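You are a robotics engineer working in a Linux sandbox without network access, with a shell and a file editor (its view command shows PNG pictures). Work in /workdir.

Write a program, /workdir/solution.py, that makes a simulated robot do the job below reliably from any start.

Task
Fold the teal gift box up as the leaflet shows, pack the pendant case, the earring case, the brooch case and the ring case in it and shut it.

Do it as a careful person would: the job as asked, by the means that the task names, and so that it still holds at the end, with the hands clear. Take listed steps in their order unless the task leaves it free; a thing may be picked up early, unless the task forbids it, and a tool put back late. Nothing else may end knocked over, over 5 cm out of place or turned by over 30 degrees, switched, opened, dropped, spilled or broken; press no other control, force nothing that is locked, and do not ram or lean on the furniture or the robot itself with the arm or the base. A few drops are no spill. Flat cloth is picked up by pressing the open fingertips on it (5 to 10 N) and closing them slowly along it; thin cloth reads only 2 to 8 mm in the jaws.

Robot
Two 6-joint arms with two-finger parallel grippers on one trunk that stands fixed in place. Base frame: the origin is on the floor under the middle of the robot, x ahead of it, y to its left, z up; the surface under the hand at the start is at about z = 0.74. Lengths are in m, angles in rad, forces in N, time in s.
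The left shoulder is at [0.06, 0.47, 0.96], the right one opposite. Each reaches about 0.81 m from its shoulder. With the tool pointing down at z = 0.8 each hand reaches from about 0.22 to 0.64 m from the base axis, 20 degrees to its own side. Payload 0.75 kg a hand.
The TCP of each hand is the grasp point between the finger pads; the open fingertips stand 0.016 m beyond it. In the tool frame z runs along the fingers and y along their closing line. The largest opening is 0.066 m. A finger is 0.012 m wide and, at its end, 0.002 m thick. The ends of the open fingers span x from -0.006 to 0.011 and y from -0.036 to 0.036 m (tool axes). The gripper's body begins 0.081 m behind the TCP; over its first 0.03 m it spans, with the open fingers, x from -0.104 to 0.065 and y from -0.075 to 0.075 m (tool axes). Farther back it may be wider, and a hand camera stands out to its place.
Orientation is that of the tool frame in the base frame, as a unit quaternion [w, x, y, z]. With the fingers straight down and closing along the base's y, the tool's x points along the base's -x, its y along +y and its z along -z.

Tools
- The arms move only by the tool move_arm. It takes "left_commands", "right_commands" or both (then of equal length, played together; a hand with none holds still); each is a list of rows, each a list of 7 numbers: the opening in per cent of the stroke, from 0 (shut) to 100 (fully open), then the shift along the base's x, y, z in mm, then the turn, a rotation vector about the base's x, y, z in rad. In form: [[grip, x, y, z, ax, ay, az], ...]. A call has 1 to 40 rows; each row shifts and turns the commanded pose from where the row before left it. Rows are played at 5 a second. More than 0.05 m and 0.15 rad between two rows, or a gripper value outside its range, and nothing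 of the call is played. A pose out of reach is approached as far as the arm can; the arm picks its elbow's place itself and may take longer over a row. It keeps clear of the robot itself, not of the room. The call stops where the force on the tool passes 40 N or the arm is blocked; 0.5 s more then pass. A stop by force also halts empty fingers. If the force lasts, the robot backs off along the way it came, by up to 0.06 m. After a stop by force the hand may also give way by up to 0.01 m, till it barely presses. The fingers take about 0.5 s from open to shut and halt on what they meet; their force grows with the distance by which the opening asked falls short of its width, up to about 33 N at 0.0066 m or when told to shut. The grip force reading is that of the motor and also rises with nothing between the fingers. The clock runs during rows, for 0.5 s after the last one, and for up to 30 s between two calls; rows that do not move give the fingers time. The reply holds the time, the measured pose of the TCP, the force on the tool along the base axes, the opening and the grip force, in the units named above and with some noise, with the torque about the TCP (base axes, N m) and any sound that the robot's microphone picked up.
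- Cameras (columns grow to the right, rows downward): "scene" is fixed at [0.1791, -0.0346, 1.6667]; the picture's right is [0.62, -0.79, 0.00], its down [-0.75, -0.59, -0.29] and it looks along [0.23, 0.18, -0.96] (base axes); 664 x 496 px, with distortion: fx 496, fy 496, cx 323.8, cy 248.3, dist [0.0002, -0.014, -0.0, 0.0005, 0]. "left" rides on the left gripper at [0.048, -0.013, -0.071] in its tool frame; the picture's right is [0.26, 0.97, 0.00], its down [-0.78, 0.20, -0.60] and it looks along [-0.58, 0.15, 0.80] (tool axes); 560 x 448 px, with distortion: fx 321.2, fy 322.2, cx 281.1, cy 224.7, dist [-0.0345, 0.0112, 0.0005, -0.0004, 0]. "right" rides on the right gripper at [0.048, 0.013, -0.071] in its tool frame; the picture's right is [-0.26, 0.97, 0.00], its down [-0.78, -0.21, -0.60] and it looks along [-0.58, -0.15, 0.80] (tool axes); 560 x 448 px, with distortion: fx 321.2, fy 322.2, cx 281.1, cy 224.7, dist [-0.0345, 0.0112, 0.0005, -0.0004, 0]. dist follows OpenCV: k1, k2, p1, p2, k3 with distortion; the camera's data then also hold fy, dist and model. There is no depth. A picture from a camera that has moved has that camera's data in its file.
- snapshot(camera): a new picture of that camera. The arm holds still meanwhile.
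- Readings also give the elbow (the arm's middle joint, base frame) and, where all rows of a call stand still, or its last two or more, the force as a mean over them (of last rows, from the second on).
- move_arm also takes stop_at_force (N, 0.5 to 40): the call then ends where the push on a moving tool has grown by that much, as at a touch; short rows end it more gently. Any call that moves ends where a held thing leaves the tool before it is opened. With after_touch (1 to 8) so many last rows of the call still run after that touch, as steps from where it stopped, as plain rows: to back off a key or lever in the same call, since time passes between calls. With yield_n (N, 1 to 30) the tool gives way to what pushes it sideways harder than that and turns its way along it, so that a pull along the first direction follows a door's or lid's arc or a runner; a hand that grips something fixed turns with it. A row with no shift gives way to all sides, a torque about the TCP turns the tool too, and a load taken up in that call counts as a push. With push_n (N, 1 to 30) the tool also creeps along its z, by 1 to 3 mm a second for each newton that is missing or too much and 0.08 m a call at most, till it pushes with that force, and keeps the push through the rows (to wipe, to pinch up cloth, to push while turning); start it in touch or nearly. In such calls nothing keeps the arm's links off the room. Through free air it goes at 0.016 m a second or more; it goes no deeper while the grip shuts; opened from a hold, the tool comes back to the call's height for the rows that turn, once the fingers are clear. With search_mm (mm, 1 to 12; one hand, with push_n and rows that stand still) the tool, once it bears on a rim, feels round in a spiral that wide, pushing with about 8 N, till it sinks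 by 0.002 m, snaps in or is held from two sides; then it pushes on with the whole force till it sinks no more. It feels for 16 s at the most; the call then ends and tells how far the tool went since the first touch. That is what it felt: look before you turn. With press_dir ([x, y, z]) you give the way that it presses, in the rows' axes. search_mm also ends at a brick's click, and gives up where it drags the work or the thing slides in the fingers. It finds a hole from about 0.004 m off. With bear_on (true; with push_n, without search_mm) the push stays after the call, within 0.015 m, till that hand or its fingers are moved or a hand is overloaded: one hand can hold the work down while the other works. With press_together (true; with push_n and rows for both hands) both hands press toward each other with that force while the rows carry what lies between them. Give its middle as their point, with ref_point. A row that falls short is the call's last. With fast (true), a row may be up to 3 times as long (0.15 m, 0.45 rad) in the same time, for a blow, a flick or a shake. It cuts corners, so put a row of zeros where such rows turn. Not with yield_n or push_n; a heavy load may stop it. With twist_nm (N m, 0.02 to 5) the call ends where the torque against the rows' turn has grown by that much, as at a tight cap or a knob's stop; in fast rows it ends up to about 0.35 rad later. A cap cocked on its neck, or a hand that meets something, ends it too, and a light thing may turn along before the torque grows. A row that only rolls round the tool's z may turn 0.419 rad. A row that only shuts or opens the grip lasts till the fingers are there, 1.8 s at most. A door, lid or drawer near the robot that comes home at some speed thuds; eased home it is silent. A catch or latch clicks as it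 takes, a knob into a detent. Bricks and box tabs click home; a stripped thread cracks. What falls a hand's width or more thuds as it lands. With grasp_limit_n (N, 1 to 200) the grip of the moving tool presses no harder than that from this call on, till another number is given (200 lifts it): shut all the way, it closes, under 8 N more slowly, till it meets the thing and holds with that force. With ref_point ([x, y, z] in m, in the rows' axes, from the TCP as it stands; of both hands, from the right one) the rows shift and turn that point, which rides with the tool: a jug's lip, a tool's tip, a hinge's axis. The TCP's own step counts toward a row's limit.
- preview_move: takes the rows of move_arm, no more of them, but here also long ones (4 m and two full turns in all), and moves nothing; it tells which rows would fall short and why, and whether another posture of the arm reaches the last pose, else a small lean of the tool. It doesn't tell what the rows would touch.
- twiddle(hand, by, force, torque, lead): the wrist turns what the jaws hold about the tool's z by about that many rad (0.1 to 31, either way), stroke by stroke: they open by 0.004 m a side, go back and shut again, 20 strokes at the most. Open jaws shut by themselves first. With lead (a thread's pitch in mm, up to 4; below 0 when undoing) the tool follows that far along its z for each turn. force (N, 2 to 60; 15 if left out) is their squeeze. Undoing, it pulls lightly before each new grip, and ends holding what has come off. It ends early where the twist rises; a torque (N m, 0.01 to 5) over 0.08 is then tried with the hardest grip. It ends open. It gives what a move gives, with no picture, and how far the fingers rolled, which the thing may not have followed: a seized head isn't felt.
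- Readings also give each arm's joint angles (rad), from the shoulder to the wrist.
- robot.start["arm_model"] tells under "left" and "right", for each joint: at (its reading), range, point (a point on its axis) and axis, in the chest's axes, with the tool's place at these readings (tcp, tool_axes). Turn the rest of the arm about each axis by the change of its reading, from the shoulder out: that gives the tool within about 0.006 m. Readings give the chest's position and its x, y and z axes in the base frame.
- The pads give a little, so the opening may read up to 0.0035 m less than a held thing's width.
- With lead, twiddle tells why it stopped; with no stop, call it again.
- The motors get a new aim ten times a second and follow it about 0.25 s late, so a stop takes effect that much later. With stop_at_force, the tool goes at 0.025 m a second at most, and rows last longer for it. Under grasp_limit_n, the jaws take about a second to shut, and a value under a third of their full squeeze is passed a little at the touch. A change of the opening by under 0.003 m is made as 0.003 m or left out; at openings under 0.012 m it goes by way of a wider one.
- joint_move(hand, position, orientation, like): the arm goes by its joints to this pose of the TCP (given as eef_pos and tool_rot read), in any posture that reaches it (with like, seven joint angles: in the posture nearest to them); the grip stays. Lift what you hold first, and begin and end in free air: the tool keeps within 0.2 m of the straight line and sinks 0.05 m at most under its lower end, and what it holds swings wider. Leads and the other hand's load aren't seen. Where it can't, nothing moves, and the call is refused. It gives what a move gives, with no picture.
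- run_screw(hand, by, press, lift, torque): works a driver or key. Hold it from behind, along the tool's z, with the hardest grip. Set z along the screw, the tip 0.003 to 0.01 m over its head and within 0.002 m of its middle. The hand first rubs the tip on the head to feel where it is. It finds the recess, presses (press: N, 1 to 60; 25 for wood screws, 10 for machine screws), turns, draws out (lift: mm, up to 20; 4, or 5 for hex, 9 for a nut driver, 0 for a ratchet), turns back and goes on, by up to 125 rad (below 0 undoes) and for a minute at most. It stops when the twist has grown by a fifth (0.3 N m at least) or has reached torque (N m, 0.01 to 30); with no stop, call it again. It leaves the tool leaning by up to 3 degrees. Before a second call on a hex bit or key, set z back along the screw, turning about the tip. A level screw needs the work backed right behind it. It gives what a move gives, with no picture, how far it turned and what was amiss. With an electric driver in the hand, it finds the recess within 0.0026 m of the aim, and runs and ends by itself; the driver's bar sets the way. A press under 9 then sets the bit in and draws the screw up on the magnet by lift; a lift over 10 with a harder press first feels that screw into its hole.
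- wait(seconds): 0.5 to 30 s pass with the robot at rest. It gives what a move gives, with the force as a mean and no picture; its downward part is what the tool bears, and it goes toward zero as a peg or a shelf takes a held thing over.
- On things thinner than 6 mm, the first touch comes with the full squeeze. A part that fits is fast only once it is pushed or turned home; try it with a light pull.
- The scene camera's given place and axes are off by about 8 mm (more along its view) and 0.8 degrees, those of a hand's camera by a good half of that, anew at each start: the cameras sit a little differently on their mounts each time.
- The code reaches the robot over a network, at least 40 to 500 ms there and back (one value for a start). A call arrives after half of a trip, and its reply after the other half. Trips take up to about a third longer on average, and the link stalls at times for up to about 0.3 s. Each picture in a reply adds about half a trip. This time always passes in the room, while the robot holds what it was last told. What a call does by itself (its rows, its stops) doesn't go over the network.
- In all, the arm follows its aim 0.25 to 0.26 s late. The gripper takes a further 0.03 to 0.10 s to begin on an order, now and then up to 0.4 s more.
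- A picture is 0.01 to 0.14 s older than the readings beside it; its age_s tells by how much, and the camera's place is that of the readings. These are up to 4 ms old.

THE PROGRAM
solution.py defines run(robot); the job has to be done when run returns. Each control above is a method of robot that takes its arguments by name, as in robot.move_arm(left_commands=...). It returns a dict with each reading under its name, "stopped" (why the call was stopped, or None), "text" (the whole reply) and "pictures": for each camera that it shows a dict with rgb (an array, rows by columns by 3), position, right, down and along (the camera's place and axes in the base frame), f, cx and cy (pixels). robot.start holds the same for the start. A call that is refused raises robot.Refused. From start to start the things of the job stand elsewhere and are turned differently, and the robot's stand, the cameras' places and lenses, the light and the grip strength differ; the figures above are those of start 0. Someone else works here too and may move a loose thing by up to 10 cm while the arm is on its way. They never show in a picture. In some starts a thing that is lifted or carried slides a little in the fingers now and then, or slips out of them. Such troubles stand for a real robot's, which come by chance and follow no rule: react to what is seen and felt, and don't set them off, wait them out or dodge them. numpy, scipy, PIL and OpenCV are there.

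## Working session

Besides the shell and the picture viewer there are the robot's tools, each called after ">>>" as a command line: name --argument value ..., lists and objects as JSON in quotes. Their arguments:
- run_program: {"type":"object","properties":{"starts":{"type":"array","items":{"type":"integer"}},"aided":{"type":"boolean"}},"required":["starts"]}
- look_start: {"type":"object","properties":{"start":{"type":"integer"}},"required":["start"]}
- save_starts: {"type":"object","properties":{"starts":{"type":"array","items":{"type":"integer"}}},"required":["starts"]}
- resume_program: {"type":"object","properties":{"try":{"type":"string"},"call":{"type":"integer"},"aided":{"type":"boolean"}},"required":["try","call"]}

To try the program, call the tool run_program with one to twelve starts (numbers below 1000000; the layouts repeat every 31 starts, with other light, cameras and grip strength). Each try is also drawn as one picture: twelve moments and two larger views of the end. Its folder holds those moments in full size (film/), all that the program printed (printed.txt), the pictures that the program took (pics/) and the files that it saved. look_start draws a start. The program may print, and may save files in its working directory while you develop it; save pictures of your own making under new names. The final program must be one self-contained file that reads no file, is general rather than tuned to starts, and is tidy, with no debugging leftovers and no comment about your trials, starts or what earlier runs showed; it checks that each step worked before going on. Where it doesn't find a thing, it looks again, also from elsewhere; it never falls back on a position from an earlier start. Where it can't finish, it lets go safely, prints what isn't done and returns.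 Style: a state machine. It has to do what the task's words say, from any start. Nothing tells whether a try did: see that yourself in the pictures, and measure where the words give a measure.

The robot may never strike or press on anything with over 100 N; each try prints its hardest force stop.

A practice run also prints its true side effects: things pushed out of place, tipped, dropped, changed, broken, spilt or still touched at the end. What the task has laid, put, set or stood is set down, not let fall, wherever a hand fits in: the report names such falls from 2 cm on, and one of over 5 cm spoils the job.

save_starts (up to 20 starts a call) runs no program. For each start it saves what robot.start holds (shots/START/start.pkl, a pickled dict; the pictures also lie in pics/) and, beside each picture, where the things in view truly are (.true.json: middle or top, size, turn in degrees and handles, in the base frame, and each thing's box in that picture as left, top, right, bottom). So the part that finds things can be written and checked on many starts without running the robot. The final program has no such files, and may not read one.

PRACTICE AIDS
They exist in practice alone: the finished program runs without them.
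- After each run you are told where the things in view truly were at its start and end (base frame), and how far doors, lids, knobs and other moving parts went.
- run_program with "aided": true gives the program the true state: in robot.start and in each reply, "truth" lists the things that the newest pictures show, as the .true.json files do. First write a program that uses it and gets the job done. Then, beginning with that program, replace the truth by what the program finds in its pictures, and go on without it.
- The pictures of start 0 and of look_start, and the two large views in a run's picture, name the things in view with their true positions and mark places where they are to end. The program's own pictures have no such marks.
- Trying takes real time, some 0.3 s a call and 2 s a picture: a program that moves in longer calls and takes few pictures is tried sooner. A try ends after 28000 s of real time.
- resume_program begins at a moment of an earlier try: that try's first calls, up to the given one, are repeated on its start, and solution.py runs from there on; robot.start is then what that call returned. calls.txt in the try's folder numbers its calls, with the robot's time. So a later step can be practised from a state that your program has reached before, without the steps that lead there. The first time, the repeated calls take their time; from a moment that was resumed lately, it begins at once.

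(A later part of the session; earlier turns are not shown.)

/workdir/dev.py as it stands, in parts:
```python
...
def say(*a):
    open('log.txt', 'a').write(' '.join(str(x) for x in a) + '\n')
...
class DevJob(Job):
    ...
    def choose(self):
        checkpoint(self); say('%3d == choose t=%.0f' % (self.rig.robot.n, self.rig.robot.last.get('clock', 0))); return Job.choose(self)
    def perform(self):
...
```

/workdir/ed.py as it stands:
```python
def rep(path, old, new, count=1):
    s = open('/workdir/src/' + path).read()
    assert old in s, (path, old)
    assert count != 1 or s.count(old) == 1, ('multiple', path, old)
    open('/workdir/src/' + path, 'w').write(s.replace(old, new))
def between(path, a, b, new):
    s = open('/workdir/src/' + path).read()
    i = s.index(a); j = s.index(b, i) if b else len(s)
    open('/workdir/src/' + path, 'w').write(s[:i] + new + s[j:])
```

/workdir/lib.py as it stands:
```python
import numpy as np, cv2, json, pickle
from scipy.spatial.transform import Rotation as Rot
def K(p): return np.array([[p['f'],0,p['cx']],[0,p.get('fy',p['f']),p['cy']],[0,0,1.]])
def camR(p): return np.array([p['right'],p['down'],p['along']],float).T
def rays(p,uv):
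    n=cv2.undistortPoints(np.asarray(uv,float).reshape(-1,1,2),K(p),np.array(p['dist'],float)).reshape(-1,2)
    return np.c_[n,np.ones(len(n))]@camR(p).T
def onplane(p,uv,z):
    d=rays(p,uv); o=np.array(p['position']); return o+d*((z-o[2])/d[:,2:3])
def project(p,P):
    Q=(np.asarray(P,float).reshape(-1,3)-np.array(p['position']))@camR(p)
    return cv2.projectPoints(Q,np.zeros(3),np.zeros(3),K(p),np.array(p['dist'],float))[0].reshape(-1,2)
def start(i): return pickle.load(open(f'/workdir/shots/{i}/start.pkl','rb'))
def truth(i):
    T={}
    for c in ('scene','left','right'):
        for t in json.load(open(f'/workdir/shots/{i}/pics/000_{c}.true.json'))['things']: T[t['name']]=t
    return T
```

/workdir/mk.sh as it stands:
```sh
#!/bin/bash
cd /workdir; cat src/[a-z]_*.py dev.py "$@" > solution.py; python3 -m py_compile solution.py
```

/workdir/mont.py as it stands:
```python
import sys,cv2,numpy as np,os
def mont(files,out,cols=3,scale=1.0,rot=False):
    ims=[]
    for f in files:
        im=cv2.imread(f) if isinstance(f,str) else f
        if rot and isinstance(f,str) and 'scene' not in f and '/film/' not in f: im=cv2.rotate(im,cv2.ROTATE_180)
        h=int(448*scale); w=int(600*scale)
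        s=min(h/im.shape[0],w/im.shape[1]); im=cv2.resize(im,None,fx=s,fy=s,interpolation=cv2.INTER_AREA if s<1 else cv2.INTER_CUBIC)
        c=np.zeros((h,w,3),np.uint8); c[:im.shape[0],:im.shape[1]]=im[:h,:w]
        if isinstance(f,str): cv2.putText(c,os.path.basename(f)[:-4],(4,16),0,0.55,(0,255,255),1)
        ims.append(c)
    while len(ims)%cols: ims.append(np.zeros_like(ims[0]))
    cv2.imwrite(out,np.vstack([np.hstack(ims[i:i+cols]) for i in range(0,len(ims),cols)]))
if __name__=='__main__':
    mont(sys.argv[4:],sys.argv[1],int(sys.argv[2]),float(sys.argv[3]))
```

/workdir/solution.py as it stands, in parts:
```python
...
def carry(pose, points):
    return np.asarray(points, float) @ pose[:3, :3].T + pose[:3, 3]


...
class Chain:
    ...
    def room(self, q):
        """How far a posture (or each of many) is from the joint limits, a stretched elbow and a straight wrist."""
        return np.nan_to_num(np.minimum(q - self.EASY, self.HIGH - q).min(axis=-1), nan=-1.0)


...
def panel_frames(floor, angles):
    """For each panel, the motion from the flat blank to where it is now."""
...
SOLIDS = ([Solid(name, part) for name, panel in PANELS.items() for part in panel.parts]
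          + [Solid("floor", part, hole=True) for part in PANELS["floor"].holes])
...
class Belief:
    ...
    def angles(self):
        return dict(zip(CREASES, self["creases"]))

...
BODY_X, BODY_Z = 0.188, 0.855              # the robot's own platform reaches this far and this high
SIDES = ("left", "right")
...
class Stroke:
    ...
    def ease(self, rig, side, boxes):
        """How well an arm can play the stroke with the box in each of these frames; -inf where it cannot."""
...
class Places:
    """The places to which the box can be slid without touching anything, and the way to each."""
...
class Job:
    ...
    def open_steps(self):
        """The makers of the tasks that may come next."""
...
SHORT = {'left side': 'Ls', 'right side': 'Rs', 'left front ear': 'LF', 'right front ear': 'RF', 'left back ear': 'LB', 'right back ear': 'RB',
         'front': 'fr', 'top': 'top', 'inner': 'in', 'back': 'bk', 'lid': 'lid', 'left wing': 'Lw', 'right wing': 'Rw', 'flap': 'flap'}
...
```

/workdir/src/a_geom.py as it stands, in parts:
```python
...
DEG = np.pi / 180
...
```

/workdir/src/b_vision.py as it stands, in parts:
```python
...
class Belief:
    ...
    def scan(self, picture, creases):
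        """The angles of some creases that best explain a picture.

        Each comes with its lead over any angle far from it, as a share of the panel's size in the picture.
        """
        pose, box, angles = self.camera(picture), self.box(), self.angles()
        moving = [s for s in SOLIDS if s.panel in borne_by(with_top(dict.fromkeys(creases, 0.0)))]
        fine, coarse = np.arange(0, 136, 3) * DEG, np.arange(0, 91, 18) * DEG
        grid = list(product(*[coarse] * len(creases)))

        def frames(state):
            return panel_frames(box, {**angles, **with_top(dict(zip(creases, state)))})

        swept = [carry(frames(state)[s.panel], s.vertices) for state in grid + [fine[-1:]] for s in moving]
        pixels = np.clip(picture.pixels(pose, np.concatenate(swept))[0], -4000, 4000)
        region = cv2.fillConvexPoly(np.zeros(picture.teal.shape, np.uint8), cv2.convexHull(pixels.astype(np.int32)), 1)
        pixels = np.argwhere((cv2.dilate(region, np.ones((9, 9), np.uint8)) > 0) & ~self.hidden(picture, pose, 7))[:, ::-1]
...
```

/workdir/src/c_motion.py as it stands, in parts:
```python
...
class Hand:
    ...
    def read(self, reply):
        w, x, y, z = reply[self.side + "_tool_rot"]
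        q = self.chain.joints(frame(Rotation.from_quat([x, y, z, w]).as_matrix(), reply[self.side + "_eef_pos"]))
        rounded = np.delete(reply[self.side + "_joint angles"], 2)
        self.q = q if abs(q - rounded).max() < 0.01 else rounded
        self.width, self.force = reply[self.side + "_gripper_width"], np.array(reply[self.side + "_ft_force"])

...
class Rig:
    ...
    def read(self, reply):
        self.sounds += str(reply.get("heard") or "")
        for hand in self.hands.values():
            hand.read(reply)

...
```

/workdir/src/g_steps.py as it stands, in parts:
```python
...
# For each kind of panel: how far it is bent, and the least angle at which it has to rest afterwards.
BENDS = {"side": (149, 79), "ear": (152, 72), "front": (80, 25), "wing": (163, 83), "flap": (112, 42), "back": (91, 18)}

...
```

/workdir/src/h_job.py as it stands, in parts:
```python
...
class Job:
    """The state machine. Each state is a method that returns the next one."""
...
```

```bash
cd /workdir; ./L 468 | grep -vE "^ ?[0-9]+ (f |grip).*t0 $|case s" | head -90
```

```text
470 look s ok 271/290 0.98 B 319 4 y-37.3 | y-37 t0 
470 PLAN 0s pack the pendant case right 0.40 [] [] 
472 case r pend 0.98 [ 408.8 -235.9 5. ] ([0.412, -0.235, 0.752], 6.0, 0)
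480 look r FAIL 12/12 0.99 B 319 4 y-37.3 | y-37 t0 
481 look s ok 174/184 0.98 B 319 3 y-37.3 | y-37 t0 
491 look r ok 88/105 0.99 B 318 3 y-37.3 | y-37 t0 
491 case r pend 1.00 [334. -34.8 142.4] ([0.339, -0.03, 0.751], 143.0, 0)
493 look s ok 266/286 0.97 B 318 3 y-37.3 | y-37 t0 
493 PLAN 0s pack the earring case right 0.39 [] [] 
495 case r earr 1.00 [ 490.1 -234.5 -4.6] ([0.494, -0.232, 0.752], -4.0, 0)
503 look r ok 31/31 0.96 B 320 4 y-37.4 | y-37 t0 
513 look r ok 169/173 0.98 B 319 5 y-37.3 | y-37 t0 
513 case r earr 1.00 [286.3 1.7 142.8] ([0.287, 0.005, 0.751], -37.0, 0)
515 look s ok 269/287 0.98 B 319 4 y-37.3 | y-37 t0 
515 PLAN 0s pack the brooch case right 0.36 [] [] 
517 case r broo 1.00 [ 406.4 -157.4 -1.8] ([0.409, -0.155, 0.752], -1.0, 0)
525 look r ok 63/63 0.99 B 320 5 y-37.5 | y-37 t0 
535 look r ok 120/136 0.99 B 319 4 y-37.4 | y-37 t0 
535 case r broo 1.00 [361.7 1.6 143. ] ([0.365, 0.005, 0.751], 143.0, 0)
537 look s ok 270/282 0.97 B 319 4 y-37.3 | y-37 t0 
537 PLAN 0s pack the ring case right 0.34 [] [] 
539 case r ring 1.00 [ 487.9 -155.5 99.4] ([0.491, -0.152, 0.752], 10.0, 0)
547 look r ok 31/31 1.00 B 320 5 y-37.3 | y-37 t0 
557 look r ok 123/136 0.97 B 319 4 y-37.3 | y-37 t0 
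557 case r ring 1.00 [314.2 35.9 142.6] ([0.318, 0.04, 0.751], 53.0, 0)
557 case r broo 0.62 [360.7 1.6 142.2] ([0.365, 0.005, 0.751], 143.0, 0)
557 case r earr 0.79 [283.2 0.1 142.1] ([0.288, 0.006, 0.751], -37.0, 0)
557 case r pend 0.38 [324.5 -32.8 52.6] ([0.339, -0.029, 0.751], 143.0, 0)
559 look r ok 87/103 0.97 B 319 4 y-37.3 | y-37 t0 
559 case r pend 0.97 [335.6 -33. 140.1] ([0.339, -0.029, 0.751], 143.0, 0)
559 PLAN 0s shut the lid left 0.32 [0.0, 0.489, 0.0, 1.0] [([-2, -59, 54], [0.0, 0.803, 0.524, 1.0])] 
561 look r ok 179/192 0.98 B 319 5 y-37.3 | y-37 t0 bk 30 lid -0? flap 65? Lw 96? Rw 96? 
567 f [3, 28, 65] r [-14 -49 44] miss [-1.2 1.3 -1.9] F [ 1 -1 18] w 0.0 | y-37 t0 bk 30 lid -0? flap 65? Lw 96? Rw 96?
568 bear 22.0 r [-14 -50 44] miss [-1.3 1. -1.8] F [-2 -1 19] w 0.0 | y-37 t0 bk 30 lid -0? flap 65? Lw 96? Rw 96?
570 f [3, 28, 65] l [ 0 235 35] miss [-0.1 -1.1 2.1] F [ 8 2 -2] w 62.7 | y-37 t0 bk 30? lid -0 flap 65 Lw 96 Rw 96
571 f [4, 53, 65] l [ -2 183 85] miss [-2. -3.6 0.5] F [ 7 1 -2] w 62.7 | y-37 t0 bk 30? lid 3 flap 65 Lw 96 Rw 96
572 f [5, 78, 65] l [ -4 116 111] miss [-3.5 -3.4 0.1] F [ 3 1 -2] w 62.7 | y-37 t0 bk 30? lid 7 flap 65 Lw 96 Rw 96
573 f [15, 90, 65] l [ -1 76 100] miss [-0.9 -2. 2.4] F [0 2 4] w 62.4 | y-37 t0 bk 91 lid 14 flap 65 Lw 96 Rw 96
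574 f [35, 90, 65] l [-2 57 79] miss [-2.1 -4.4 1.2] F [0 2 5] w 62.7 | y-37 t0 bk 91 lid 36 flap 64 Lw 96 Rw 96
575 f [50, 90, 65] l [-3 47 68] miss [-2.8 -2.7 1.1] F [-4 3 4] w 62.7 | y-37 t0 bk 91 lid 49 flap 64 Lw 96? Rw 96
576 f r [-15 -55 55] miss [-1.6 3.7 2. ] F [ 0 4 -4] w 0.0 | y-37 t0 bk 91 lid 51 flap 64 Lw 96? Rw 96
577 f r [-11 -88 80] miss [ 2.2 2.1 -0.3] F [ 0 5 -4] w 0.0 | y-37 t0 bk 91 lid 51 flap 64 Lw 96 Rw 96
578 f [66, 90, 65] l [ 0 38 56] miss [-0.1 -2.6 2.8] F [-2 2 4] w 63.0 | y-37 t0 bk 91 lid 63 flap 64 Lw 96 Rw 96
579 look r ok 38/47 0.96 B 320 4 y-37.2 | y-37 t0 bk 91 lid 63 flap 64 Lw 96 Rw 96 
580 f r [ 1 -67 91] miss [ 1.1 -1.8 -1.3] F [ 0 -5 2] w 0.0 | y-37 t0 bk 91 lid 63 flap 64 Lw 96 Rw 96
584 both r [ 0 -61 88] miss [ 0. -0.2 0.3] F [ 0 -6 4] w 0.0 | y-37 t0 bk 90 lid 64 flap 68 Lw 96 Rw 96
585 both r [ 0 -59 83] miss [0.1 0.3 0.2] F [ 1 -7 3] w 0.0 | y-37 t0 bk 90 lid 65 flap 80 Lw 96 Rw 96
586 both r [ 0 -57 81] miss [-0.4 0.8 0.9] F [-1 -7 3] w 0.0 | y-37 t0 bk 89 lid 67 flap 88 Lw 96 Rw 96
587 both r [ 0 -54 77] miss [-0.1 1.2 0.5] F [ 0 -7 4] w 0.0 | y-37 t0 bk 90 lid 65 flap 102 Lw 96 Rw 96
588 both r [ 0 -50 76] miss [-0.3 2.3 1.9] F [ 0 -9 4] w 0.0 | y-37 t0 bk 90 lid 65 flap 113 Lw 96 Rw 96
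589 both r [ 0 -47 75] miss [-0.3 2.5 3.1] F [ 0 -9 4] w 0.0 | y-37 t0 bk 90 lid 65 flap 122 Lw 96 Rw 96
590 both r [ 0 -50 50] miss [0. 2.5 2.4] F [ 0 -2 2] w 0.0 | y-36 t0 bk 91 lid 72 flap 123 Lw 96? Rw 96
591 both r [ 0 -54 45] miss [ 0.4 -0.6 -2.8] F [ 0 -2 0] w 0.0 | y-36 t0 bk 91 lid 76 flap 120 Lw 96? Rw 96
592 both r [ 2 -65 52] miss [1.6 2.1 1.4] F [ 0 5 -4] w 0.0 | y-36 t0 bk 86 lid 90 flap 89 Lw 96 Rw 96?
593 f r [ 4 -100 84] miss [3.8 2.8 1.5] F [ 0 3 -4] w 0.0 | y-36 t0 bk 86 lid 90 flap 89 Lw 96 Rw 96
599 look l ok 118/161 0.94 B 319 2 y-36.5 lid 94 bk 91 flap 87 ['lid 90(0) bk 93(8) flap 39(0)'] | y-36 t0 bk 87 lid 94 flap 86 Lw 96 Rw 96? 
602 look r ok 137/165 0.91 B 319 3 y-36.5 lid 97 bk 88 flap 87 ['lid 90(0) bk 90(27) flap 63(0)'] | y-36 t0 bk 87? lid 94 flap 86 Lw 96 Rw 96 
604 look l ok 87/98 0.95 B 317 -1 y-36.5 lid 97 bk 88 flap 87 ['lid 90(0) bk 93(1) flap 9(0)', 'lid 93(0) bk 93(1) flap 0(0)'] | y-36 t0 bk 87 lid 94 flap 86 Lw 96 Rw 96?
607 look r ok 108/128 0.95 B 319 3 y-36.5 lid 97 bk 89 flap 87 ['lid 93(0) bk 84(21) flap 60(0)', 'lid 90(0) bk 90(23) flap 66(0)'] | y-36 t0 bk 87? lid 94 flap 86 Lw 96 
609 look s ok 117/135 0.87 B 319 3 y-36.5 lid 90 bk 89 flap 87 ['lid 90(2) bk 93(15) flap 51(0)'] | y-36 t0 bk 87 lid 94 flap 86 Lw 96 Rw 96 
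END 609 {} [] Ls 90 Rs 90 LF 90 RF 90? LB 89? RB 89? fr 89 top 87 in 92 bk 87 lid 94 Lw 96 Rw 96 flap 86
```

View /workdir/runs/068_start14/film.png

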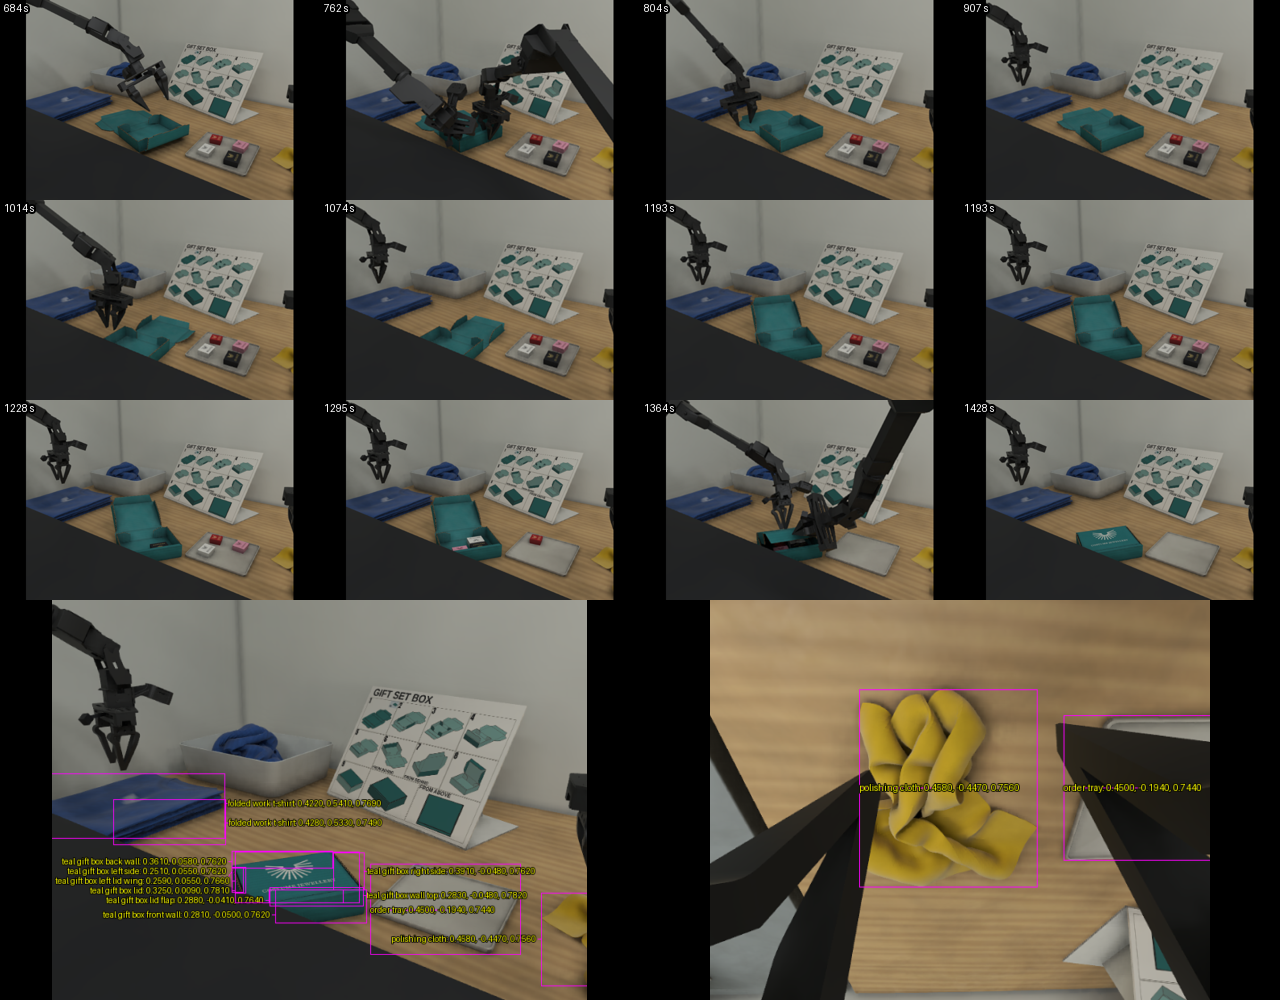

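```bash
cd /workdir && python3 mont.py m.jpg 3 0.8 runs/068_start14/o579.jpg runs/068_start14/o599.jpg runs/068_start14/o602.jpg runs/068_start14/o604.jpg runs/068_start14/o607.jpg runs/068_start14/o609.jpg; ls runs/068_start14 | head -50 | tr '\n' ' '; tail -3 runs/068_start14/calls.txt; nproc
```

```text
calls.pkl calls.txt ck_468.pkl ck_491.pkl ck_513.pkl ck_535.pkl ck_559.pkl ck_609.pkl film film.png log.txt o470.jpg o480.jpg o481.jpg o491.jpg o493.jpg o503.jpg o513.jpg o515.jpg o525.jpg o535.jpg o537.jpg o547.jpg o557.jpg o559.jpg o561.jpg o579.jpg o599.jpg o602.jpg o604.jpg o607.jpg o609.jpg pics printed.txt solution.py 607 1417.7 s snapshot
608 1427.7 s move_arm
609 1427.8 s snapshot
2
```

View /workdir/m.jpg

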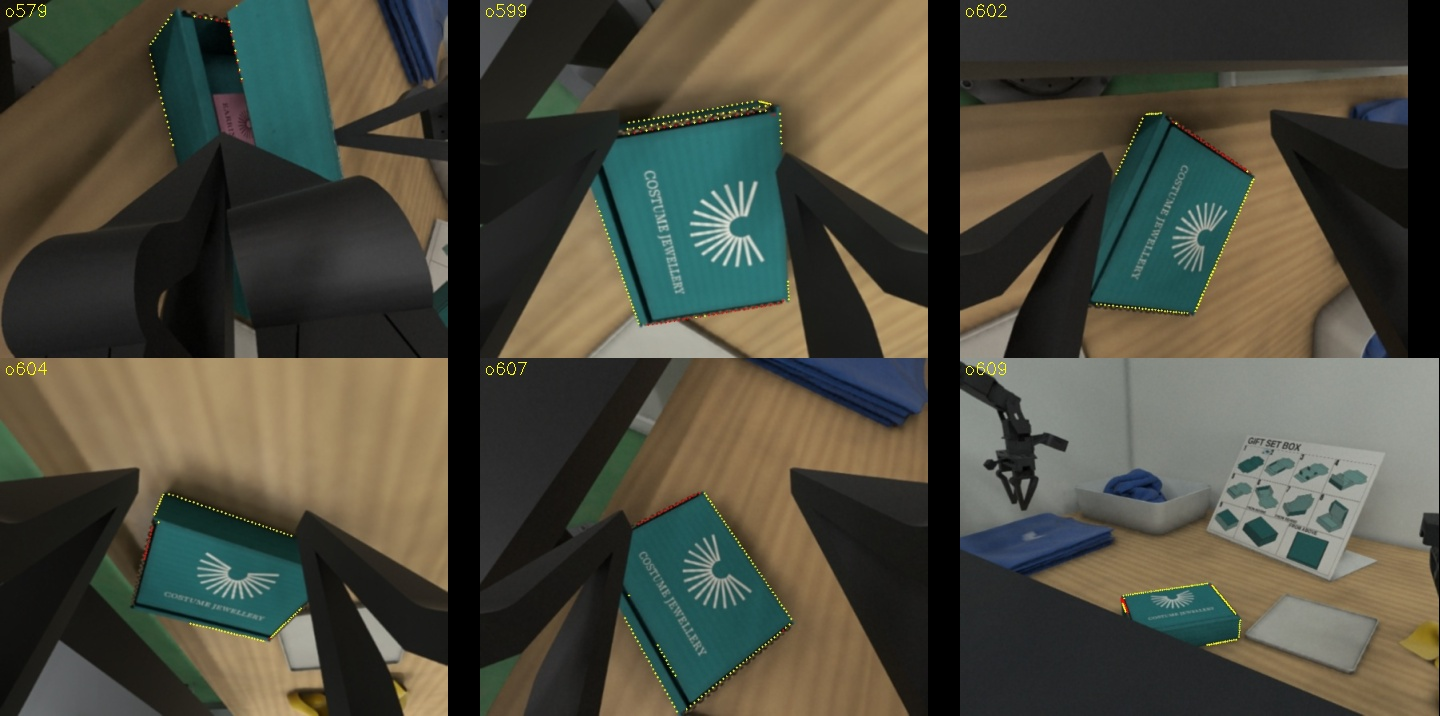

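```bash
cd /workdir && cat > e1.py <<'EOF'
from ed import *
rep('b_vision.py', '''        fine, coarse = np.arange(0, 136, 3) * DEG, np.arange(0, 91, 18) * DEG
''', '''        fine, coarse = np.arange(0, 97 if "back" in creases else 136, 3) * DEG, np.arange(0, 91, 18) * DEG
''')
rep('g_steps.py', '"wing": (163, 83)', '"wing": (163, 86)')
EOF
python3 e1.py; cat > x0.py <<'EOF'
Job.SETBACKS=4; Job.TRIES=3
EOF
python3 - <<'EOF'
s=open('/workdir/dev.py').read()
s=s.replace("say('%3d == choose t=%.0f' % (self.rig.robot.n, self.rig.robot.last.get('clock', 0)))","say('%3d == choose t=%.0f cpu=%.0f wall=%s' % (self.rig.robot.n, self.rig.robot.last.get('clock', 0), time.process_time(), time.strftime('%H:%M:%S')))")
open('/workdir/dev.py','w').write(s)
EOF
./mk.sh x0.py
```

```text
(no output)
```

>>> run_program --starts '[3,4,5,6]' --aided true

```text
start 3: the program ran to its end; ended at 210 s after 87 calls; force stops 0; side effects: none; picture: runs/069_start3/film.png
truly, at the start (base frame, m): teal gift box middle [0.394, 0.234, 0.741], turned -92.0 degrees; pendant case middle [0.526, 0.015, 0.752], turned 174.0 degrees; teal gift box inside top [0.395, 0.233, 0.743], turned -92.0 degrees; earring case middle [0.445, 0.029, 0.752], turned 164.0 degrees; brooch case middle [0.512, -0.064, 0.752], turned 167.0 degrees; ring case middle [0.431, -0.05, 0.752], turned 178.0 degrees; teal gift box back wall middle [0.48, 0.23, 0.741], turned to -0.0 degrees (shut 90.0, open 0.0); teal gift box left side middle [0.398, 0.34, 0.741], turned to 0.0 degrees (shut 90.0, open 0.0); teal gift box left back ear middle [0.484, 0.336, 0.741], turned to 0.0 degrees (shut 90.0, open 0.0); teal gift box front wall middle [0.307, 0.237, 0.741], turned to -0.0 degrees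 (shut 90.0, open 0.0); teal gift box right side middle [0.389, 0.127, 0.741], turned to 0.0 degrees (shut 90.0, open 0.0); teal gift box wall top middle [0.283, 0.238, 0.741], turned to -0.0 degrees (shut 90.0, open 0.0); teal gift box left front ear middle [0.31, 0.343, 0.741], turned to -0.0 degrees (shut 90.0, open 0.0); teal gift box right back ear middle [0.475, 0.124, 0.741], turned to 0.0 degrees (shut 90.0, open 0.0); teal gift box lid middle [0.562, 0.227, 0.741], turned to -0.0 degrees (shut 90.0, open 0.0); teal gift box inner wall middle [0.26, 0.239, 0.741], turned to 0.0 degrees (shut 90.0, open 0.0)
truly, at the end (base frame, m): teal gift box middle [0.393, 0.236, 0.741], turned -92.0 degrees; pendant case middle [0.526, 0.015, 0.752], turned 174.0 degrees; teal gift box inside top [0.395, 0.236, 0.743], turned -92.0 degrees; earring case middle [0.445, 0.029, 0.752], turned 164.0 degrees; brooch case middle [0.512, -0.064, 0.752], turned 167.0 degrees; ring case middle [0.431, -0.05, 0.752], turned 178.0 degrees; teal gift box left front ear middle [0.309, 0.344, 0.749], turned to 0.0 degrees (shut 90.0, open 0.0); teal gift box left side middle [0.397, 0.341, 0.749], turned to 20.8 degrees (shut 90.0, open 0.0); polishing cloth middle [0.458, -0.297, 0.756], its own corners [[0.374, -0.263, 0.741], [0.354, -0.345, 0.742], [0.524, -0.295, 0.741], [0.495, -0.172, 0.741]], 32% lying open; teal gift box left back ear middle [0.483, 0.337, 0.749], turned to 0.1 degrees (shut 90.0, open 0.0); teal gift box front wall middle [0.306, 0.239, 0.742], turned to 0.0 degrees (shut 90.0, open 0.0); teal gift box wall top middle [0.283, 0.24, 0.742], turned to -0.0 degrees (shut 90.0, open 0.0); teal gift box inner wall middle [0.26, 0.241, 0.742], turned to -0.0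 degrees (shut 90.0, open 0.0); teal gift box back wall middle [0.48, 0.232, 0.742], turned to 0.0 degrees (shut 90.0, open 0.0); teal gift box left lid wing middle [0.567, 0.326, 0.742], turned to 0.0 degrees (shut 90.0, open 0.0); folded work t-shirt middle [0.422, 0.691, 0.769], turned -89.0 degrees
truly, parts that move: teal gift box back wall turns from 90 (shut) to 0 (open) degrees: -0 at the start, -0 to 0.2 on the way, 0 at the end; teal gift box left side turns from 90 (shut) to 0 (open) degrees: 0 at the start, 0 to 50.2 on the way, 20.8 at the end; teal gift box left back ear turns from 90 (shut) to 0 (open) degrees: 0 at the start, 0 to 0.1 on the way, 0.1 at the end; teal gift box front wall turns from 90 (shut) to 0 (open) degrees: -0 at the start, -0 to 0.1 on the way, 0 at the end; teal gift box right side turns from 90 (shut) to 0 (open) degrees: 0 at the start, 0 to 50.8 on the way, 20.8 at the end; teal gift box wall top turns from 90 (shut) to 0 (open) degrees: -0 at the start, -0 to -0 on the way, -0 at the end; teal gift box left front ear turns from 90 (shut) to 0 (open) degrees: -0 at the start, -0 to -0 on the way, 0 at the end; teal gift box right back ear turns from 90 (shut) to 0 (open) degrees: 0 at the start, 0 to 0.2 on the way, 0.2 at the end
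Not done: folding the box, packing the pendant case, packing the earring case, packing the brooch case, packing the ring case, shutting the lid (no hand finds a way to fold the left side up).

start 4: the program ran to its end; ended at 488 s after 197 calls; force stops 0; side effects: none; picture: runs/069_start4/film.png
truly, at the start (base frame, m): teal gift box middle [0.324, 0.234, 0.741], turned -65.0 degrees; pendant case middle [0.31, 0.007, 0.752], turned -85.0 degrees; teal gift box inside top [0.326, 0.235, 0.743], turned -65.0 degrees; earring case middle [0.311, -0.075, 0.752], turned -95.0 degrees; brooch case middle [0.39, 0.008, 0.752], turned -92.0 degrees; ring case middle [0.391, -0.074, 0.752], turned -81.0 degrees; order tray middle [0.351, -0.032, 0.744], turned -89.0 degrees; teal gift box back wall middle [0.403, 0.271, 0.741], turned to -0.0 degrees (shut 90.0, open 0.0); teal gift box lid middle [0.476, 0.306, 0.741], turned to -0.0 degrees (shut 90.0, open 0.0); teal gift box left back ear middle [0.356, 0.367, 0.741], turned to 0.0 degrees (shut 90.0, open 0.0); teal gift box right back ear middle [0.447, 0.175, 0.741], turned to 0.0 degrees (shut 90.0, open 0.0); teal gift box left lid wing middle [0.437, 0.395, 0.741], turned to 0.0 degrees (shut 90.0, open 0.0); teal gift box right lid wing middle [0.52, 0.22, 0.741], turned to 0.0 degrees (shut 90.0, open 0.0); teal gift box right front ear middle [0.29, 0.1, 0.741], turned to -0.0 degrees (shut 90.0, open 0.0); teal gift box lid flap middle [0.546, 0.339, 0.741], turned to 0.0 degrees (shut 90.0, open 0.0); teal gift box left side middle [0.278, 0.33, 0.741], turned to 0.0 degrees (shut 90.0, open 0.0)
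truly, at the end (base frame, m): teal gift box middle [0.344, 0.177, 0.741], turned -85.0 degrees; pendant case middle [0.31, 0.007, 0.752], turned -85.0 degrees; teal gift box inside top [0.345, 0.177, 0.743], turned -85.0 degrees; earring case middle [0.311, -0.075, 0.752], turned -95.0 degrees; brooch case middle [0.39, 0.008, 0.752], turned -92.0 degrees; ring case middle [0.391, -0.074, 0.752], turned -81.0 degrees; polishing cloth middle [0.408, -0.297, 0.756], its own corners [[0.324, -0.263, 0.741], [0.304, -0.345, 0.742], [0.474, -0.295, 0.741], [0.445, -0.172, 0.741]], 32% lying open; teal gift box left side middle [0.336, 0.266, 0.762], turned to 82.7 degrees (shut 90.0, open 0.0); teal gift box left front ear middle [0.248, 0.261, 0.761], turned to -6.3 degrees (shut 90.0, open 0.0); teal gift box left back ear middle [0.402, 0.249, 0.764], turned to 85.9 degrees (shut 90.0, open 0.0); teal gift box left lid wing middle [0.505, 0.289, 0.742], turned to 0.2 degrees (shut 90.0, open 0.0); folded work t-shirt middle [0.372, 0.691, 0.769], turned -89.0 degrees; folded work t-shirt middle [0.378, 0.683, 0.749], turned -91.0 degrees; teal gift box front wall middle [0.257, 0.169, 0.742], turned to 0.2 degrees (shut 90.0, open 0.0); teal gift box wall top middle [0.234, 0.167, 0.742], turned to 0.3 degrees (shut 90.0, open 0.0); teal gift box back wall middle [0.43, 0.185, 0.741], turned to -0.0 degrees (shut 90.0, open 0.0)
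truly, parts that move: teal gift box back wall turns from 90 (shut) to 0 (open) degrees: -0 at the start, -0.4 to 0.3 on the way, -0 at the end; teal gift box lid turns from 90 (shut) to 0 (open) degrees: -0 at the start, -0.3 to 0.2 on the way, 0.1 at the end; teal gift box left back ear turns from 90 (shut) to 0 (open) degrees: 0 at the start, -20.2 to 152.3 on the way, 85.9 at the end; teal gift box right back ear turns from 90 (shut) to 0 (open) degrees: 0 at the start, -22.1 to 149.6 on the way, 84.8 at the end; teal gift box left lid wing turns from 90 (shut) to 0 (open) degrees: 0 at the start, 0 to 0.2 on the way, 0.2 at the end; teal gift box right lid wing turns from 90 (shut) to 0 (open) degrees: 0 at the start, 0 to 0.1 on the way, 0.1 at the end; teal gift box right front ear turns from 90 (shut) to 0 (open) degrees: -0 at the start, -22.1 to 151.3 on the way, 86 at the end; teal gift box lid flap turns from 90 (shut) to 0 (open) degrees: 0 at the start, 0 to 0 on the way, 0 at the end
Not done: folding the box, packing the pendant case, packing the earring case, packing the brooch case, packing the ring case, shutting the lid (no hand finds a way to fold the left front ear in).

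start 5: the program ran to its end; ended at 546 s after 201 calls; force stops 0; side effects: none; picture: runs/069_start5/film.png
truly, at the start (base frame, m): teal gift box middle [0.387, 0.282, 0.741], turned -70.0 degrees; pendant case middle [0.378, -0.1, 0.752], turned 4.0 degrees; teal gift box inside top [0.388, 0.283, 0.743], turned -70.0 degrees; earring case middle [0.46, -0.1, 0.752], turned -6.0 degrees; brooch case middle [0.378, -0.02, 0.752], turned -3.0 degrees; ring case middle [0.46, -0.02, 0.752], turned 8.0 degrees; teal gift box front wall middle [0.305, 0.253, 0.741], turned to -0.0 degrees (shut 90.0, open 0.0); teal gift box wall top middle [0.283, 0.245, 0.741], turned to -0.0 degrees (shut 90.0, open 0.0); teal gift box inner wall middle [0.261, 0.237, 0.741], turned to 0.0 degrees (shut 90.0, open 0.0); teal gift box right front ear middle [0.34, 0.152, 0.741], turned to -0.0 degrees (shut 90.0, open 0.0); teal gift box right side middle [0.423, 0.182, 0.741], turned to 0.0 degrees (shut 90.0, open 0.0); order tray middle [0.418, -0.06, 0.744], turned 0.0 degrees; teal gift box left front ear middle [0.267, 0.353, 0.741], turned to -0.0 degrees (shut 90.0, open 0.0); teal gift box back wall middle [0.468, 0.312, 0.741], turned to -0.0 degrees (shut 90.0, open 0.0); teal gift box left side middle [0.35, 0.383, 0.741], turned to 0.0 degrees (shut 90.0, open 0.0); teal gift box right back ear middle [0.504, 0.212, 0.741], turned to 0.0 degrees (shut 90.0, open 0.0)
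truly, at the end (base frame, m): teal gift box middle [0.364, 0.149, 0.742], turned -88.0 degrees; pendant case middle [0.378, -0.1, 0.752], turned 4.0 degrees; earring case middle [0.46, -0.1, 0.752], turned -6.0 degrees; brooch case middle [0.378, -0.02, 0.752], turned -3.0 degrees; ring case middle [0.46, -0.02, 0.752], turned 8.0 degrees; teal gift box left side middle [0.361, 0.237, 0.762], turned to 83.7 degrees (shut 90.0, open 0.0); teal gift box left front ear middle [0.273, 0.239, 0.761], turned to -8.8 degrees (shut 90.0, open 0.0); polishing cloth middle [0.458, -0.297, 0.756], its own corners [[0.374, -0.263, 0.741], [0.354, -0.345, 0.742], [0.524, -0.295, 0.741], [0.495, -0.172, 0.741]], 32% lying open; teal gift box left back ear middle [0.426, 0.217, 0.764], turned to 86.4 degrees (shut 90.0, open 0.0); teal gift box left lid wing middle [0.531, 0.251, 0.742], turned to 0.1 degrees (shut 90.0, open 0.0); folded work t-shirt middle [0.428, 0.683, 0.749], turned -91.0 degrees; teal gift box front wall middle [0.277, 0.146, 0.742], turned to -0.0 degrees (shut 90.0, open 0.0); teal gift box wall top middle [0.253, 0.145, 0.742], turned to 0.2 degrees (shut 90.0, open 0.0); teal gift box inner wall middle [0.23, 0.145, 0.742], turned to 0.0 degrees (shut 90.0, open 0.0); teal gift box back wall middle [0.45, 0.151, 0.741], turned to 0.0 degrees (shut 90.0, open 0.0); teal gift box lid middle [0.532, 0.154, 0.742], turned to 0.0 degrees (shut 90.0, open 0.0)
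truly, parts that move: teal gift box front wall turns from 90 (shut) to 0 (open) degrees: -0 at the start, -0 to 0.6 on the way, -0 at the end; teal gift box wall top turns from 90 (shut) to 0 (open) degrees: -0 at the start, -0 to 0.2 on the way, 0.2 at the end; teal gift box inner wall turns from 90 (shut) to 0 (open) degrees: 0 at the start, 0 to 0 on the way, 0 at the end; teal gift box right front ear turns from 90 (shut) to 0 (open) degrees: -0 at the start, -11.4 to 148.6 on the way, 86.5 at the end; teal gift box right side turns from 90 (shut) to 0 (open) degrees: 0 at the start, 0 to 139.7 on the way, 81.6 at the end; teal gift box left front ear turns from 90 (shut) to 0 (open) degrees: -0 at the start, -9 to -0 on the way, -8.8 at the end; teal gift box back wall turns from 90 (shut) to 0 (open) degrees: -0 at the start, -0.2 to 0.6 on the way, 0 at the end; teal gift box left side turns from 90 (shut) to 0 (open) degrees: 0 at the start, 0 to 144.4 on the way, 83.7 at the end
Not done: folding the box, packing the pendant case, packing the earring case, packing the brooch case, packing the ring case, shutting the lid (no hand finds a way to fold the left front ear in).

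start 6: the program ran to its end; ended at 861 s after 310 calls; force stops 0; side effects: none; picture: runs/069_start6/film.png
truly, at the start (base frame, m): teal gift box middle [0.304, 0.177, 0.741], turned -91.0 degrees; pendant case middle [0.272, -0.146, 0.752], turned 12.0 degrees; teal gift box inside top [0.306, 0.177, 0.743], turned -91.0 degrees; earring case middle [0.353, -0.135, 0.752], turned 2.0 degrees; brooch case middle [0.26, -0.067, 0.752], turned 5.0 degrees; ring case middle [0.342, -0.056, 0.752], turned 16.0 degrees; teal gift box back wall middle [0.391, 0.176, 0.741], turned to -0.0 degrees (shut 90.0, open 0.0); teal gift box lid middle [0.473, 0.174, 0.741], turned to -0.0 degrees (shut 90.0, open 0.0); teal gift box left back ear middle [0.393, 0.282, 0.741], turned to 0.0 degrees (shut 90.0, open 0.0); teal gift box right back ear middle [0.388, 0.069, 0.741], turned to 0.0 degrees (shut 90.0, open 0.0); teal gift box left side middle [0.307, 0.284, 0.741], turned to 0.0 degrees (shut 90.0, open 0.0); teal gift box left lid wing middle [0.477, 0.271, 0.741], turned to 0.0 degrees (shut 90.0, open 0.0); teal gift box right side middle [0.302, 0.071, 0.741], turned to 0.0 degrees (shut 90.0, open 0.0); teal gift box right lid wing middle [0.473, 0.077, 0.741], turned to 0.0 degrees (shut 90.0, open 0.0); teal gift box front wall middle [0.218, 0.179, 0.741], turned to -0.0 degrees (shut 90.0, open 0.0); teal gift box lid flap middle [0.55, 0.173, 0.741], turned to 0.0 degrees (shut 90.0, open 0.0)
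truly, at the end (base frame, m): teal gift box middle [0.467, 0.184, 0.742], turned -160.0 degrees; pendant case middle [0.272, -0.146, 0.752], turned 12.0 degrees; teal gift box inside top [0.468, 0.183, 0.743], turned -160.0 degrees; earring case middle [0.353, -0.135, 0.752], turned 2.0 degrees; brooch case middle [0.26, -0.067, 0.752], turned 5.0 degrees; ring case middle [0.342, -0.056, 0.752], turned 16.0 degrees; polishing cloth middle [0.408, -0.347, 0.756], its own corners [[0.324, -0.313, 0.741], [0.304, -0.395, 0.742], [0.474, -0.345, 0.741], [0.445, -0.222, 0.741]], 32% lying open; teal gift box inner wall middle [0.431, 0.284, 0.789], turned to 35.7 degrees (shut 90.0, open 0.0); teal gift box wall top middle [0.432, 0.28, 0.767], turned to 14.4 degrees (shut 90.0, open 0.0); teal gift box front wall middle [0.439, 0.263, 0.753], turned to 34.8 degrees (shut 90.0, open 0.0); teal gift box right front ear middle [0.384, 0.225, 0.764], turned to 83.3 degrees (shut 90.0, open 0.0); folded work t-shirt middle [0.372, 0.641, 0.769], turned -89.0 degrees; folded work t-shirt middle [0.378, 0.633, 0.749], turned -91.0 degrees; teal gift box left front ear middle [0.505, 0.267, 0.764], turned to 87.8 degrees (shut 90.0, open 0.0); teal gift box right side middle [0.384, 0.154, 0.762], turned to 83.8 degrees (shut 90.0, open 0.0); teal gift box left side middle [0.551, 0.215, 0.762], turned to 83.1 degrees (shut 90.0, open 0.0)
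truly, parts that move: teal gift box back wall turns from 90 (shut) to 0 (open) degrees: -0 at the start, -0.3 to 0.4 on the way, -0 at the end; teal gift box lid turns from 90 (shut) to 0 (open) degrees: -0 at the start, -0.3 to 0.1 on the way, 0 at the end; teal gift box left back ear turns from 90 (shut) to 0 (open) degrees: 0 at the start, -19 to 143.3 on the way, 83.5 at the end; teal gift box right back ear turns from 90 (shut) to 0 (open) degrees: 0 at the start, -25 to 148.9 on the way, 77.5 at the end; teal gift box left side turns from 90 (shut) to 0 (open) degrees: 0 at the start, 0 to 142.8 on the way, 83.1 at the end; teal gift box left lid wing turns from 90 (shut) to 0 (open) degrees: 0 at the start, 0 to 0.4 on the way, 0.4 at the end; teal gift box right side turns from 90 (shut) to 0 (open) degrees: 0 at the start, 0 to 145 on the way, 83.8 at the end; teal gift box right lid wing turns from 90 (shut) to 0 (open) degrees: 0 at the start, 0 to 0.2 on the way, 0.2 at the end
Not done: folding the box, packing the pendant case, packing the earring case, packing the brooch case, packing the ring case, shutting the lid (no hand finds a way to fold the inner wall down).
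```

```bash
cd /workdir; for d in $(ls -d runs/* | tail -4); do echo $d; grep "== choose" $d/log.txt | sed -n '1p;$p'; grep -E "TROUBLE|GIVE|END|Error" $d/log.txt | cut -c1-330; done
```

```text
runs/069_start3
 28 == choose t=76 cpu=5 wall=20:23:53
 82 == choose t=199 cpu=22 wall=20:26:08
 49 TROUBLE no hand finds a way to fold the left side up
 60 TROUBLE no hand finds a way to fold the left side up
 71 TROUBLE no hand finds a way to fold the left side up
 82 GIVE UP no hand finds a way to fold the left side up
END 87 {} ['no hand finds a way to fold the left side up', 'no hand finds a way to fold the left side up', 'no hand finds a way to fold the left side up', 'no hand finds a way to fold the left side up'] Ls 21 Rs 21? LF 0 RF 0? LB 0 RB 0? fr 0 top -0 in -0 bk 0 lid -0? Lw 0 Rw 0? flap 0?
runs/069_start4
 29 == choose t=85 cpu=6 wall=20:24:04
192 == choose t=478 cpu=35 wall=20:31:32
168 TROUBLE no hand finds a way to fold the left front ear in
176 TROUBLE no hand finds a way to fold the left front ear in
184 TROUBLE no hand finds a way to fold the left front ear in
192 GIVE UP no hand finds a way to fold the left front ear in
END 197 {} ['no hand finds a way to fold the left front ear in', 'no hand finds a way to fold the left front ear in', 'no hand finds a way to fold the left front ear in', 'no hand finds a way to fold the left front ear in'] Ls 83 Rs 83? LF -6 RF 86? LB 86 RB 85? fr 0 top 0 in 0? bk -0 lid 0? Lw 0 Rw 0? flap 0?
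runs/069_start5
 25 == choose t=83 cpu=5 wall=20:23:53
196 == choose t=534 cpu=39 wall=20:32:06
172 TROUBLE no hand finds a way to fold the left front ear in
180 TROUBLE no hand finds a way to fold the left front ear in
188 TROUBLE no hand finds a way to fold the left front ear in
196 GIVE UP no hand finds a way to fold the left front ear in
END 201 {'lift the right side': 2} ['no hand finds a way to fold the left front ear in', 'no hand finds a way to fold the left front ear in', 'no hand finds a way to fold the left front ear in', 'no hand finds a way to fold the left front ear in'] Ls 84 Rs 82? LF -9 RF 86? LB 86 RB 86? fr -0 top 0 in 0 bk 0 lid 0? Lw 0 Rw 0? fla
runs/069_start6
 28 == choose t=97 cpu=5 wall=20:24:08
305 == choose t=850 cpu=60 wall=20:38:23
281 TROUBLE no hand finds a way to fold the inner wall down
289 TROUBLE no hand finds a way to fold the inner wall down
297 TROUBLE no hand finds a way to fold the inner wall down
305 GIVE UP no hand finds a way to fold the inner wall down
END 310 {'lift the left side': 2} ['no hand finds a way to fold the inner wall down', 'no hand finds a way to fold the inner wall down', 'no hand finds a way to fold the inner wall down', 'no hand finds a way to fold the inner wall down'] Ls 83 Rs 84 LF 88 RF 83 LB 84? RB 78? fr 35 top 14 in 36 bk -0? lid 0? Lw 0? Rw 0? flap -0?
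```

```bash
cd /workdir && cat > ck.py <<'EOF'
import sys, pickle, numpy as np, cv2, time
G={}; exec(compile(open('/workdir/solution.py').read(),'solution.py','exec'), G); globals().update(G)
import lib
class R0:
    def __init__(s): s.start = lib.start(0); s.n = 0; s.truth = {}; s.Refused = RuntimeError
def load(path):
    job = Job(R0()); G['restore'](job, '/workdir/runs/' + path if not path.startswith('/') else path); G['JOB'][:] = [job]; return job
def drawmap(job, places=None, extra=()):
    rig = job.rig; room = rig.room; k = 3
    im = np.full(room.SHAPE + (3,), 255, np.uint8); im[~room.bare.reshape(room.SHAPE)] = 200
    im[room.distances < 0] = (120, 120, 120); im[room.heights > 0.1] //= 2
    im = cv2.resize(im, None, fx=k, fy=k, interpolation=cv2.INTER_NEAREST)
    def px(p): q = (np.asarray(p)[..., :2] - room.CORNER) / room.CELL * k; return np.round(q[..., ::-1]).astype(np.int32)
    def box(B, col):
        fr = panel_frames(B, rig.belief.angles())
        for s in SOLIDS: cv2.polylines(im, [px(carry(fr[s.panel], s.vertices[:len(s.corners)]))], True, col, 1)
    if places is not None:
        for b in places.boxes: cv2.circle(im, tuple(px(b[:3, 3]).tolist()), 2, (0, 160, 255), -1)
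    box(rig.belief.box(), (128, 128, 0))
    for B in extra: box(B, (0, 0, 255))
    for n, p in room.cases.items(): cv2.circle(im, tuple(px(p).tolist()), 8, (0, 0, 200), 1)
    cv2.line(im, tuple(px(np.array([BODY_X, -1])).tolist()), tuple(px(np.array([BODY_X, 1])).tolist()), (255, 0, 0), 1)
    return im[::-1, ::-1][90:-60, 90:-270]
EOF
cat > t31.py <<'EOF'
from ck import *
ims=[]
for p in ('069_start3/ck_49.pkl','069_start4/ck_168.pkl','069_start5/ck_172.pkl','069_start6/ck_281.pkl'):
    job=load(p); rig=job.rig; P=Places(rig); print(p, rig.belief['place']*(1000,1000,1/DEG), {SHORT[k]:round(v/DEG) for k,v in rig.belief.angles().items() if abs(v)>0.03}, len(P.cells))
    for mk in job.open_steps():
        T=mk(); print('  ',T.name,len(T.strokes),[len(h) for h in T.holds], [max([s.ease(rig,side,P.boxes).max() for s in T.strokes] or [-9]) for side in SIDES])
    ims.append(drawmap(job,P))
cv2.imwrite('m.jpg', np.vstack([np.hstack(ims[:2]),np.hstack(ims[2:])]))
EOF
python3 t31.py
```

```text
069_start3/ck_49.pkl [392.1 238.3 -92.1] {'Rs': 22, 'Ls': 22} 53
   fold the left side up 60 [698] [np.float64(0.388), np.float64(-inf)]
   fold the right side up 60 [698] [np.float64(0.388), np.float64(-inf)]
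069_start4/ck_168.pkl [351.3 175.2 -85. ] {'Rs': 82, 'RF': 87, 'RB': 85, 'Ls': 82, 'LF': -7, 'LB': 87} 1802
   fold the left front ear in 6 [393] [np.float64(0.4), np.float64(-inf)]
069_start5/ck_172.pkl [361.  149.1 -87.9] {'Rs': 81, 'RF': 87, 'RB': 86, 'Ls': 85, 'LF': -10, 'LB': 87} 2693
   fold the left front ear in 6 [396] [np.float64(0.4), np.float64(-inf)]
069_start6/ck_281.pkl [ 455.4  183.  -159.9] {'fr': 34, 'top': 14, 'in': 38, 'Rs': 84, 'RF': 84, 'RB': 82, 'Ls': 82, 'LF': 88, 'LB': 84} 3481
   fold the inner wall down 30 [89, 126] [np.float64(0.4), np.float64(0.21588115235821284)]
```

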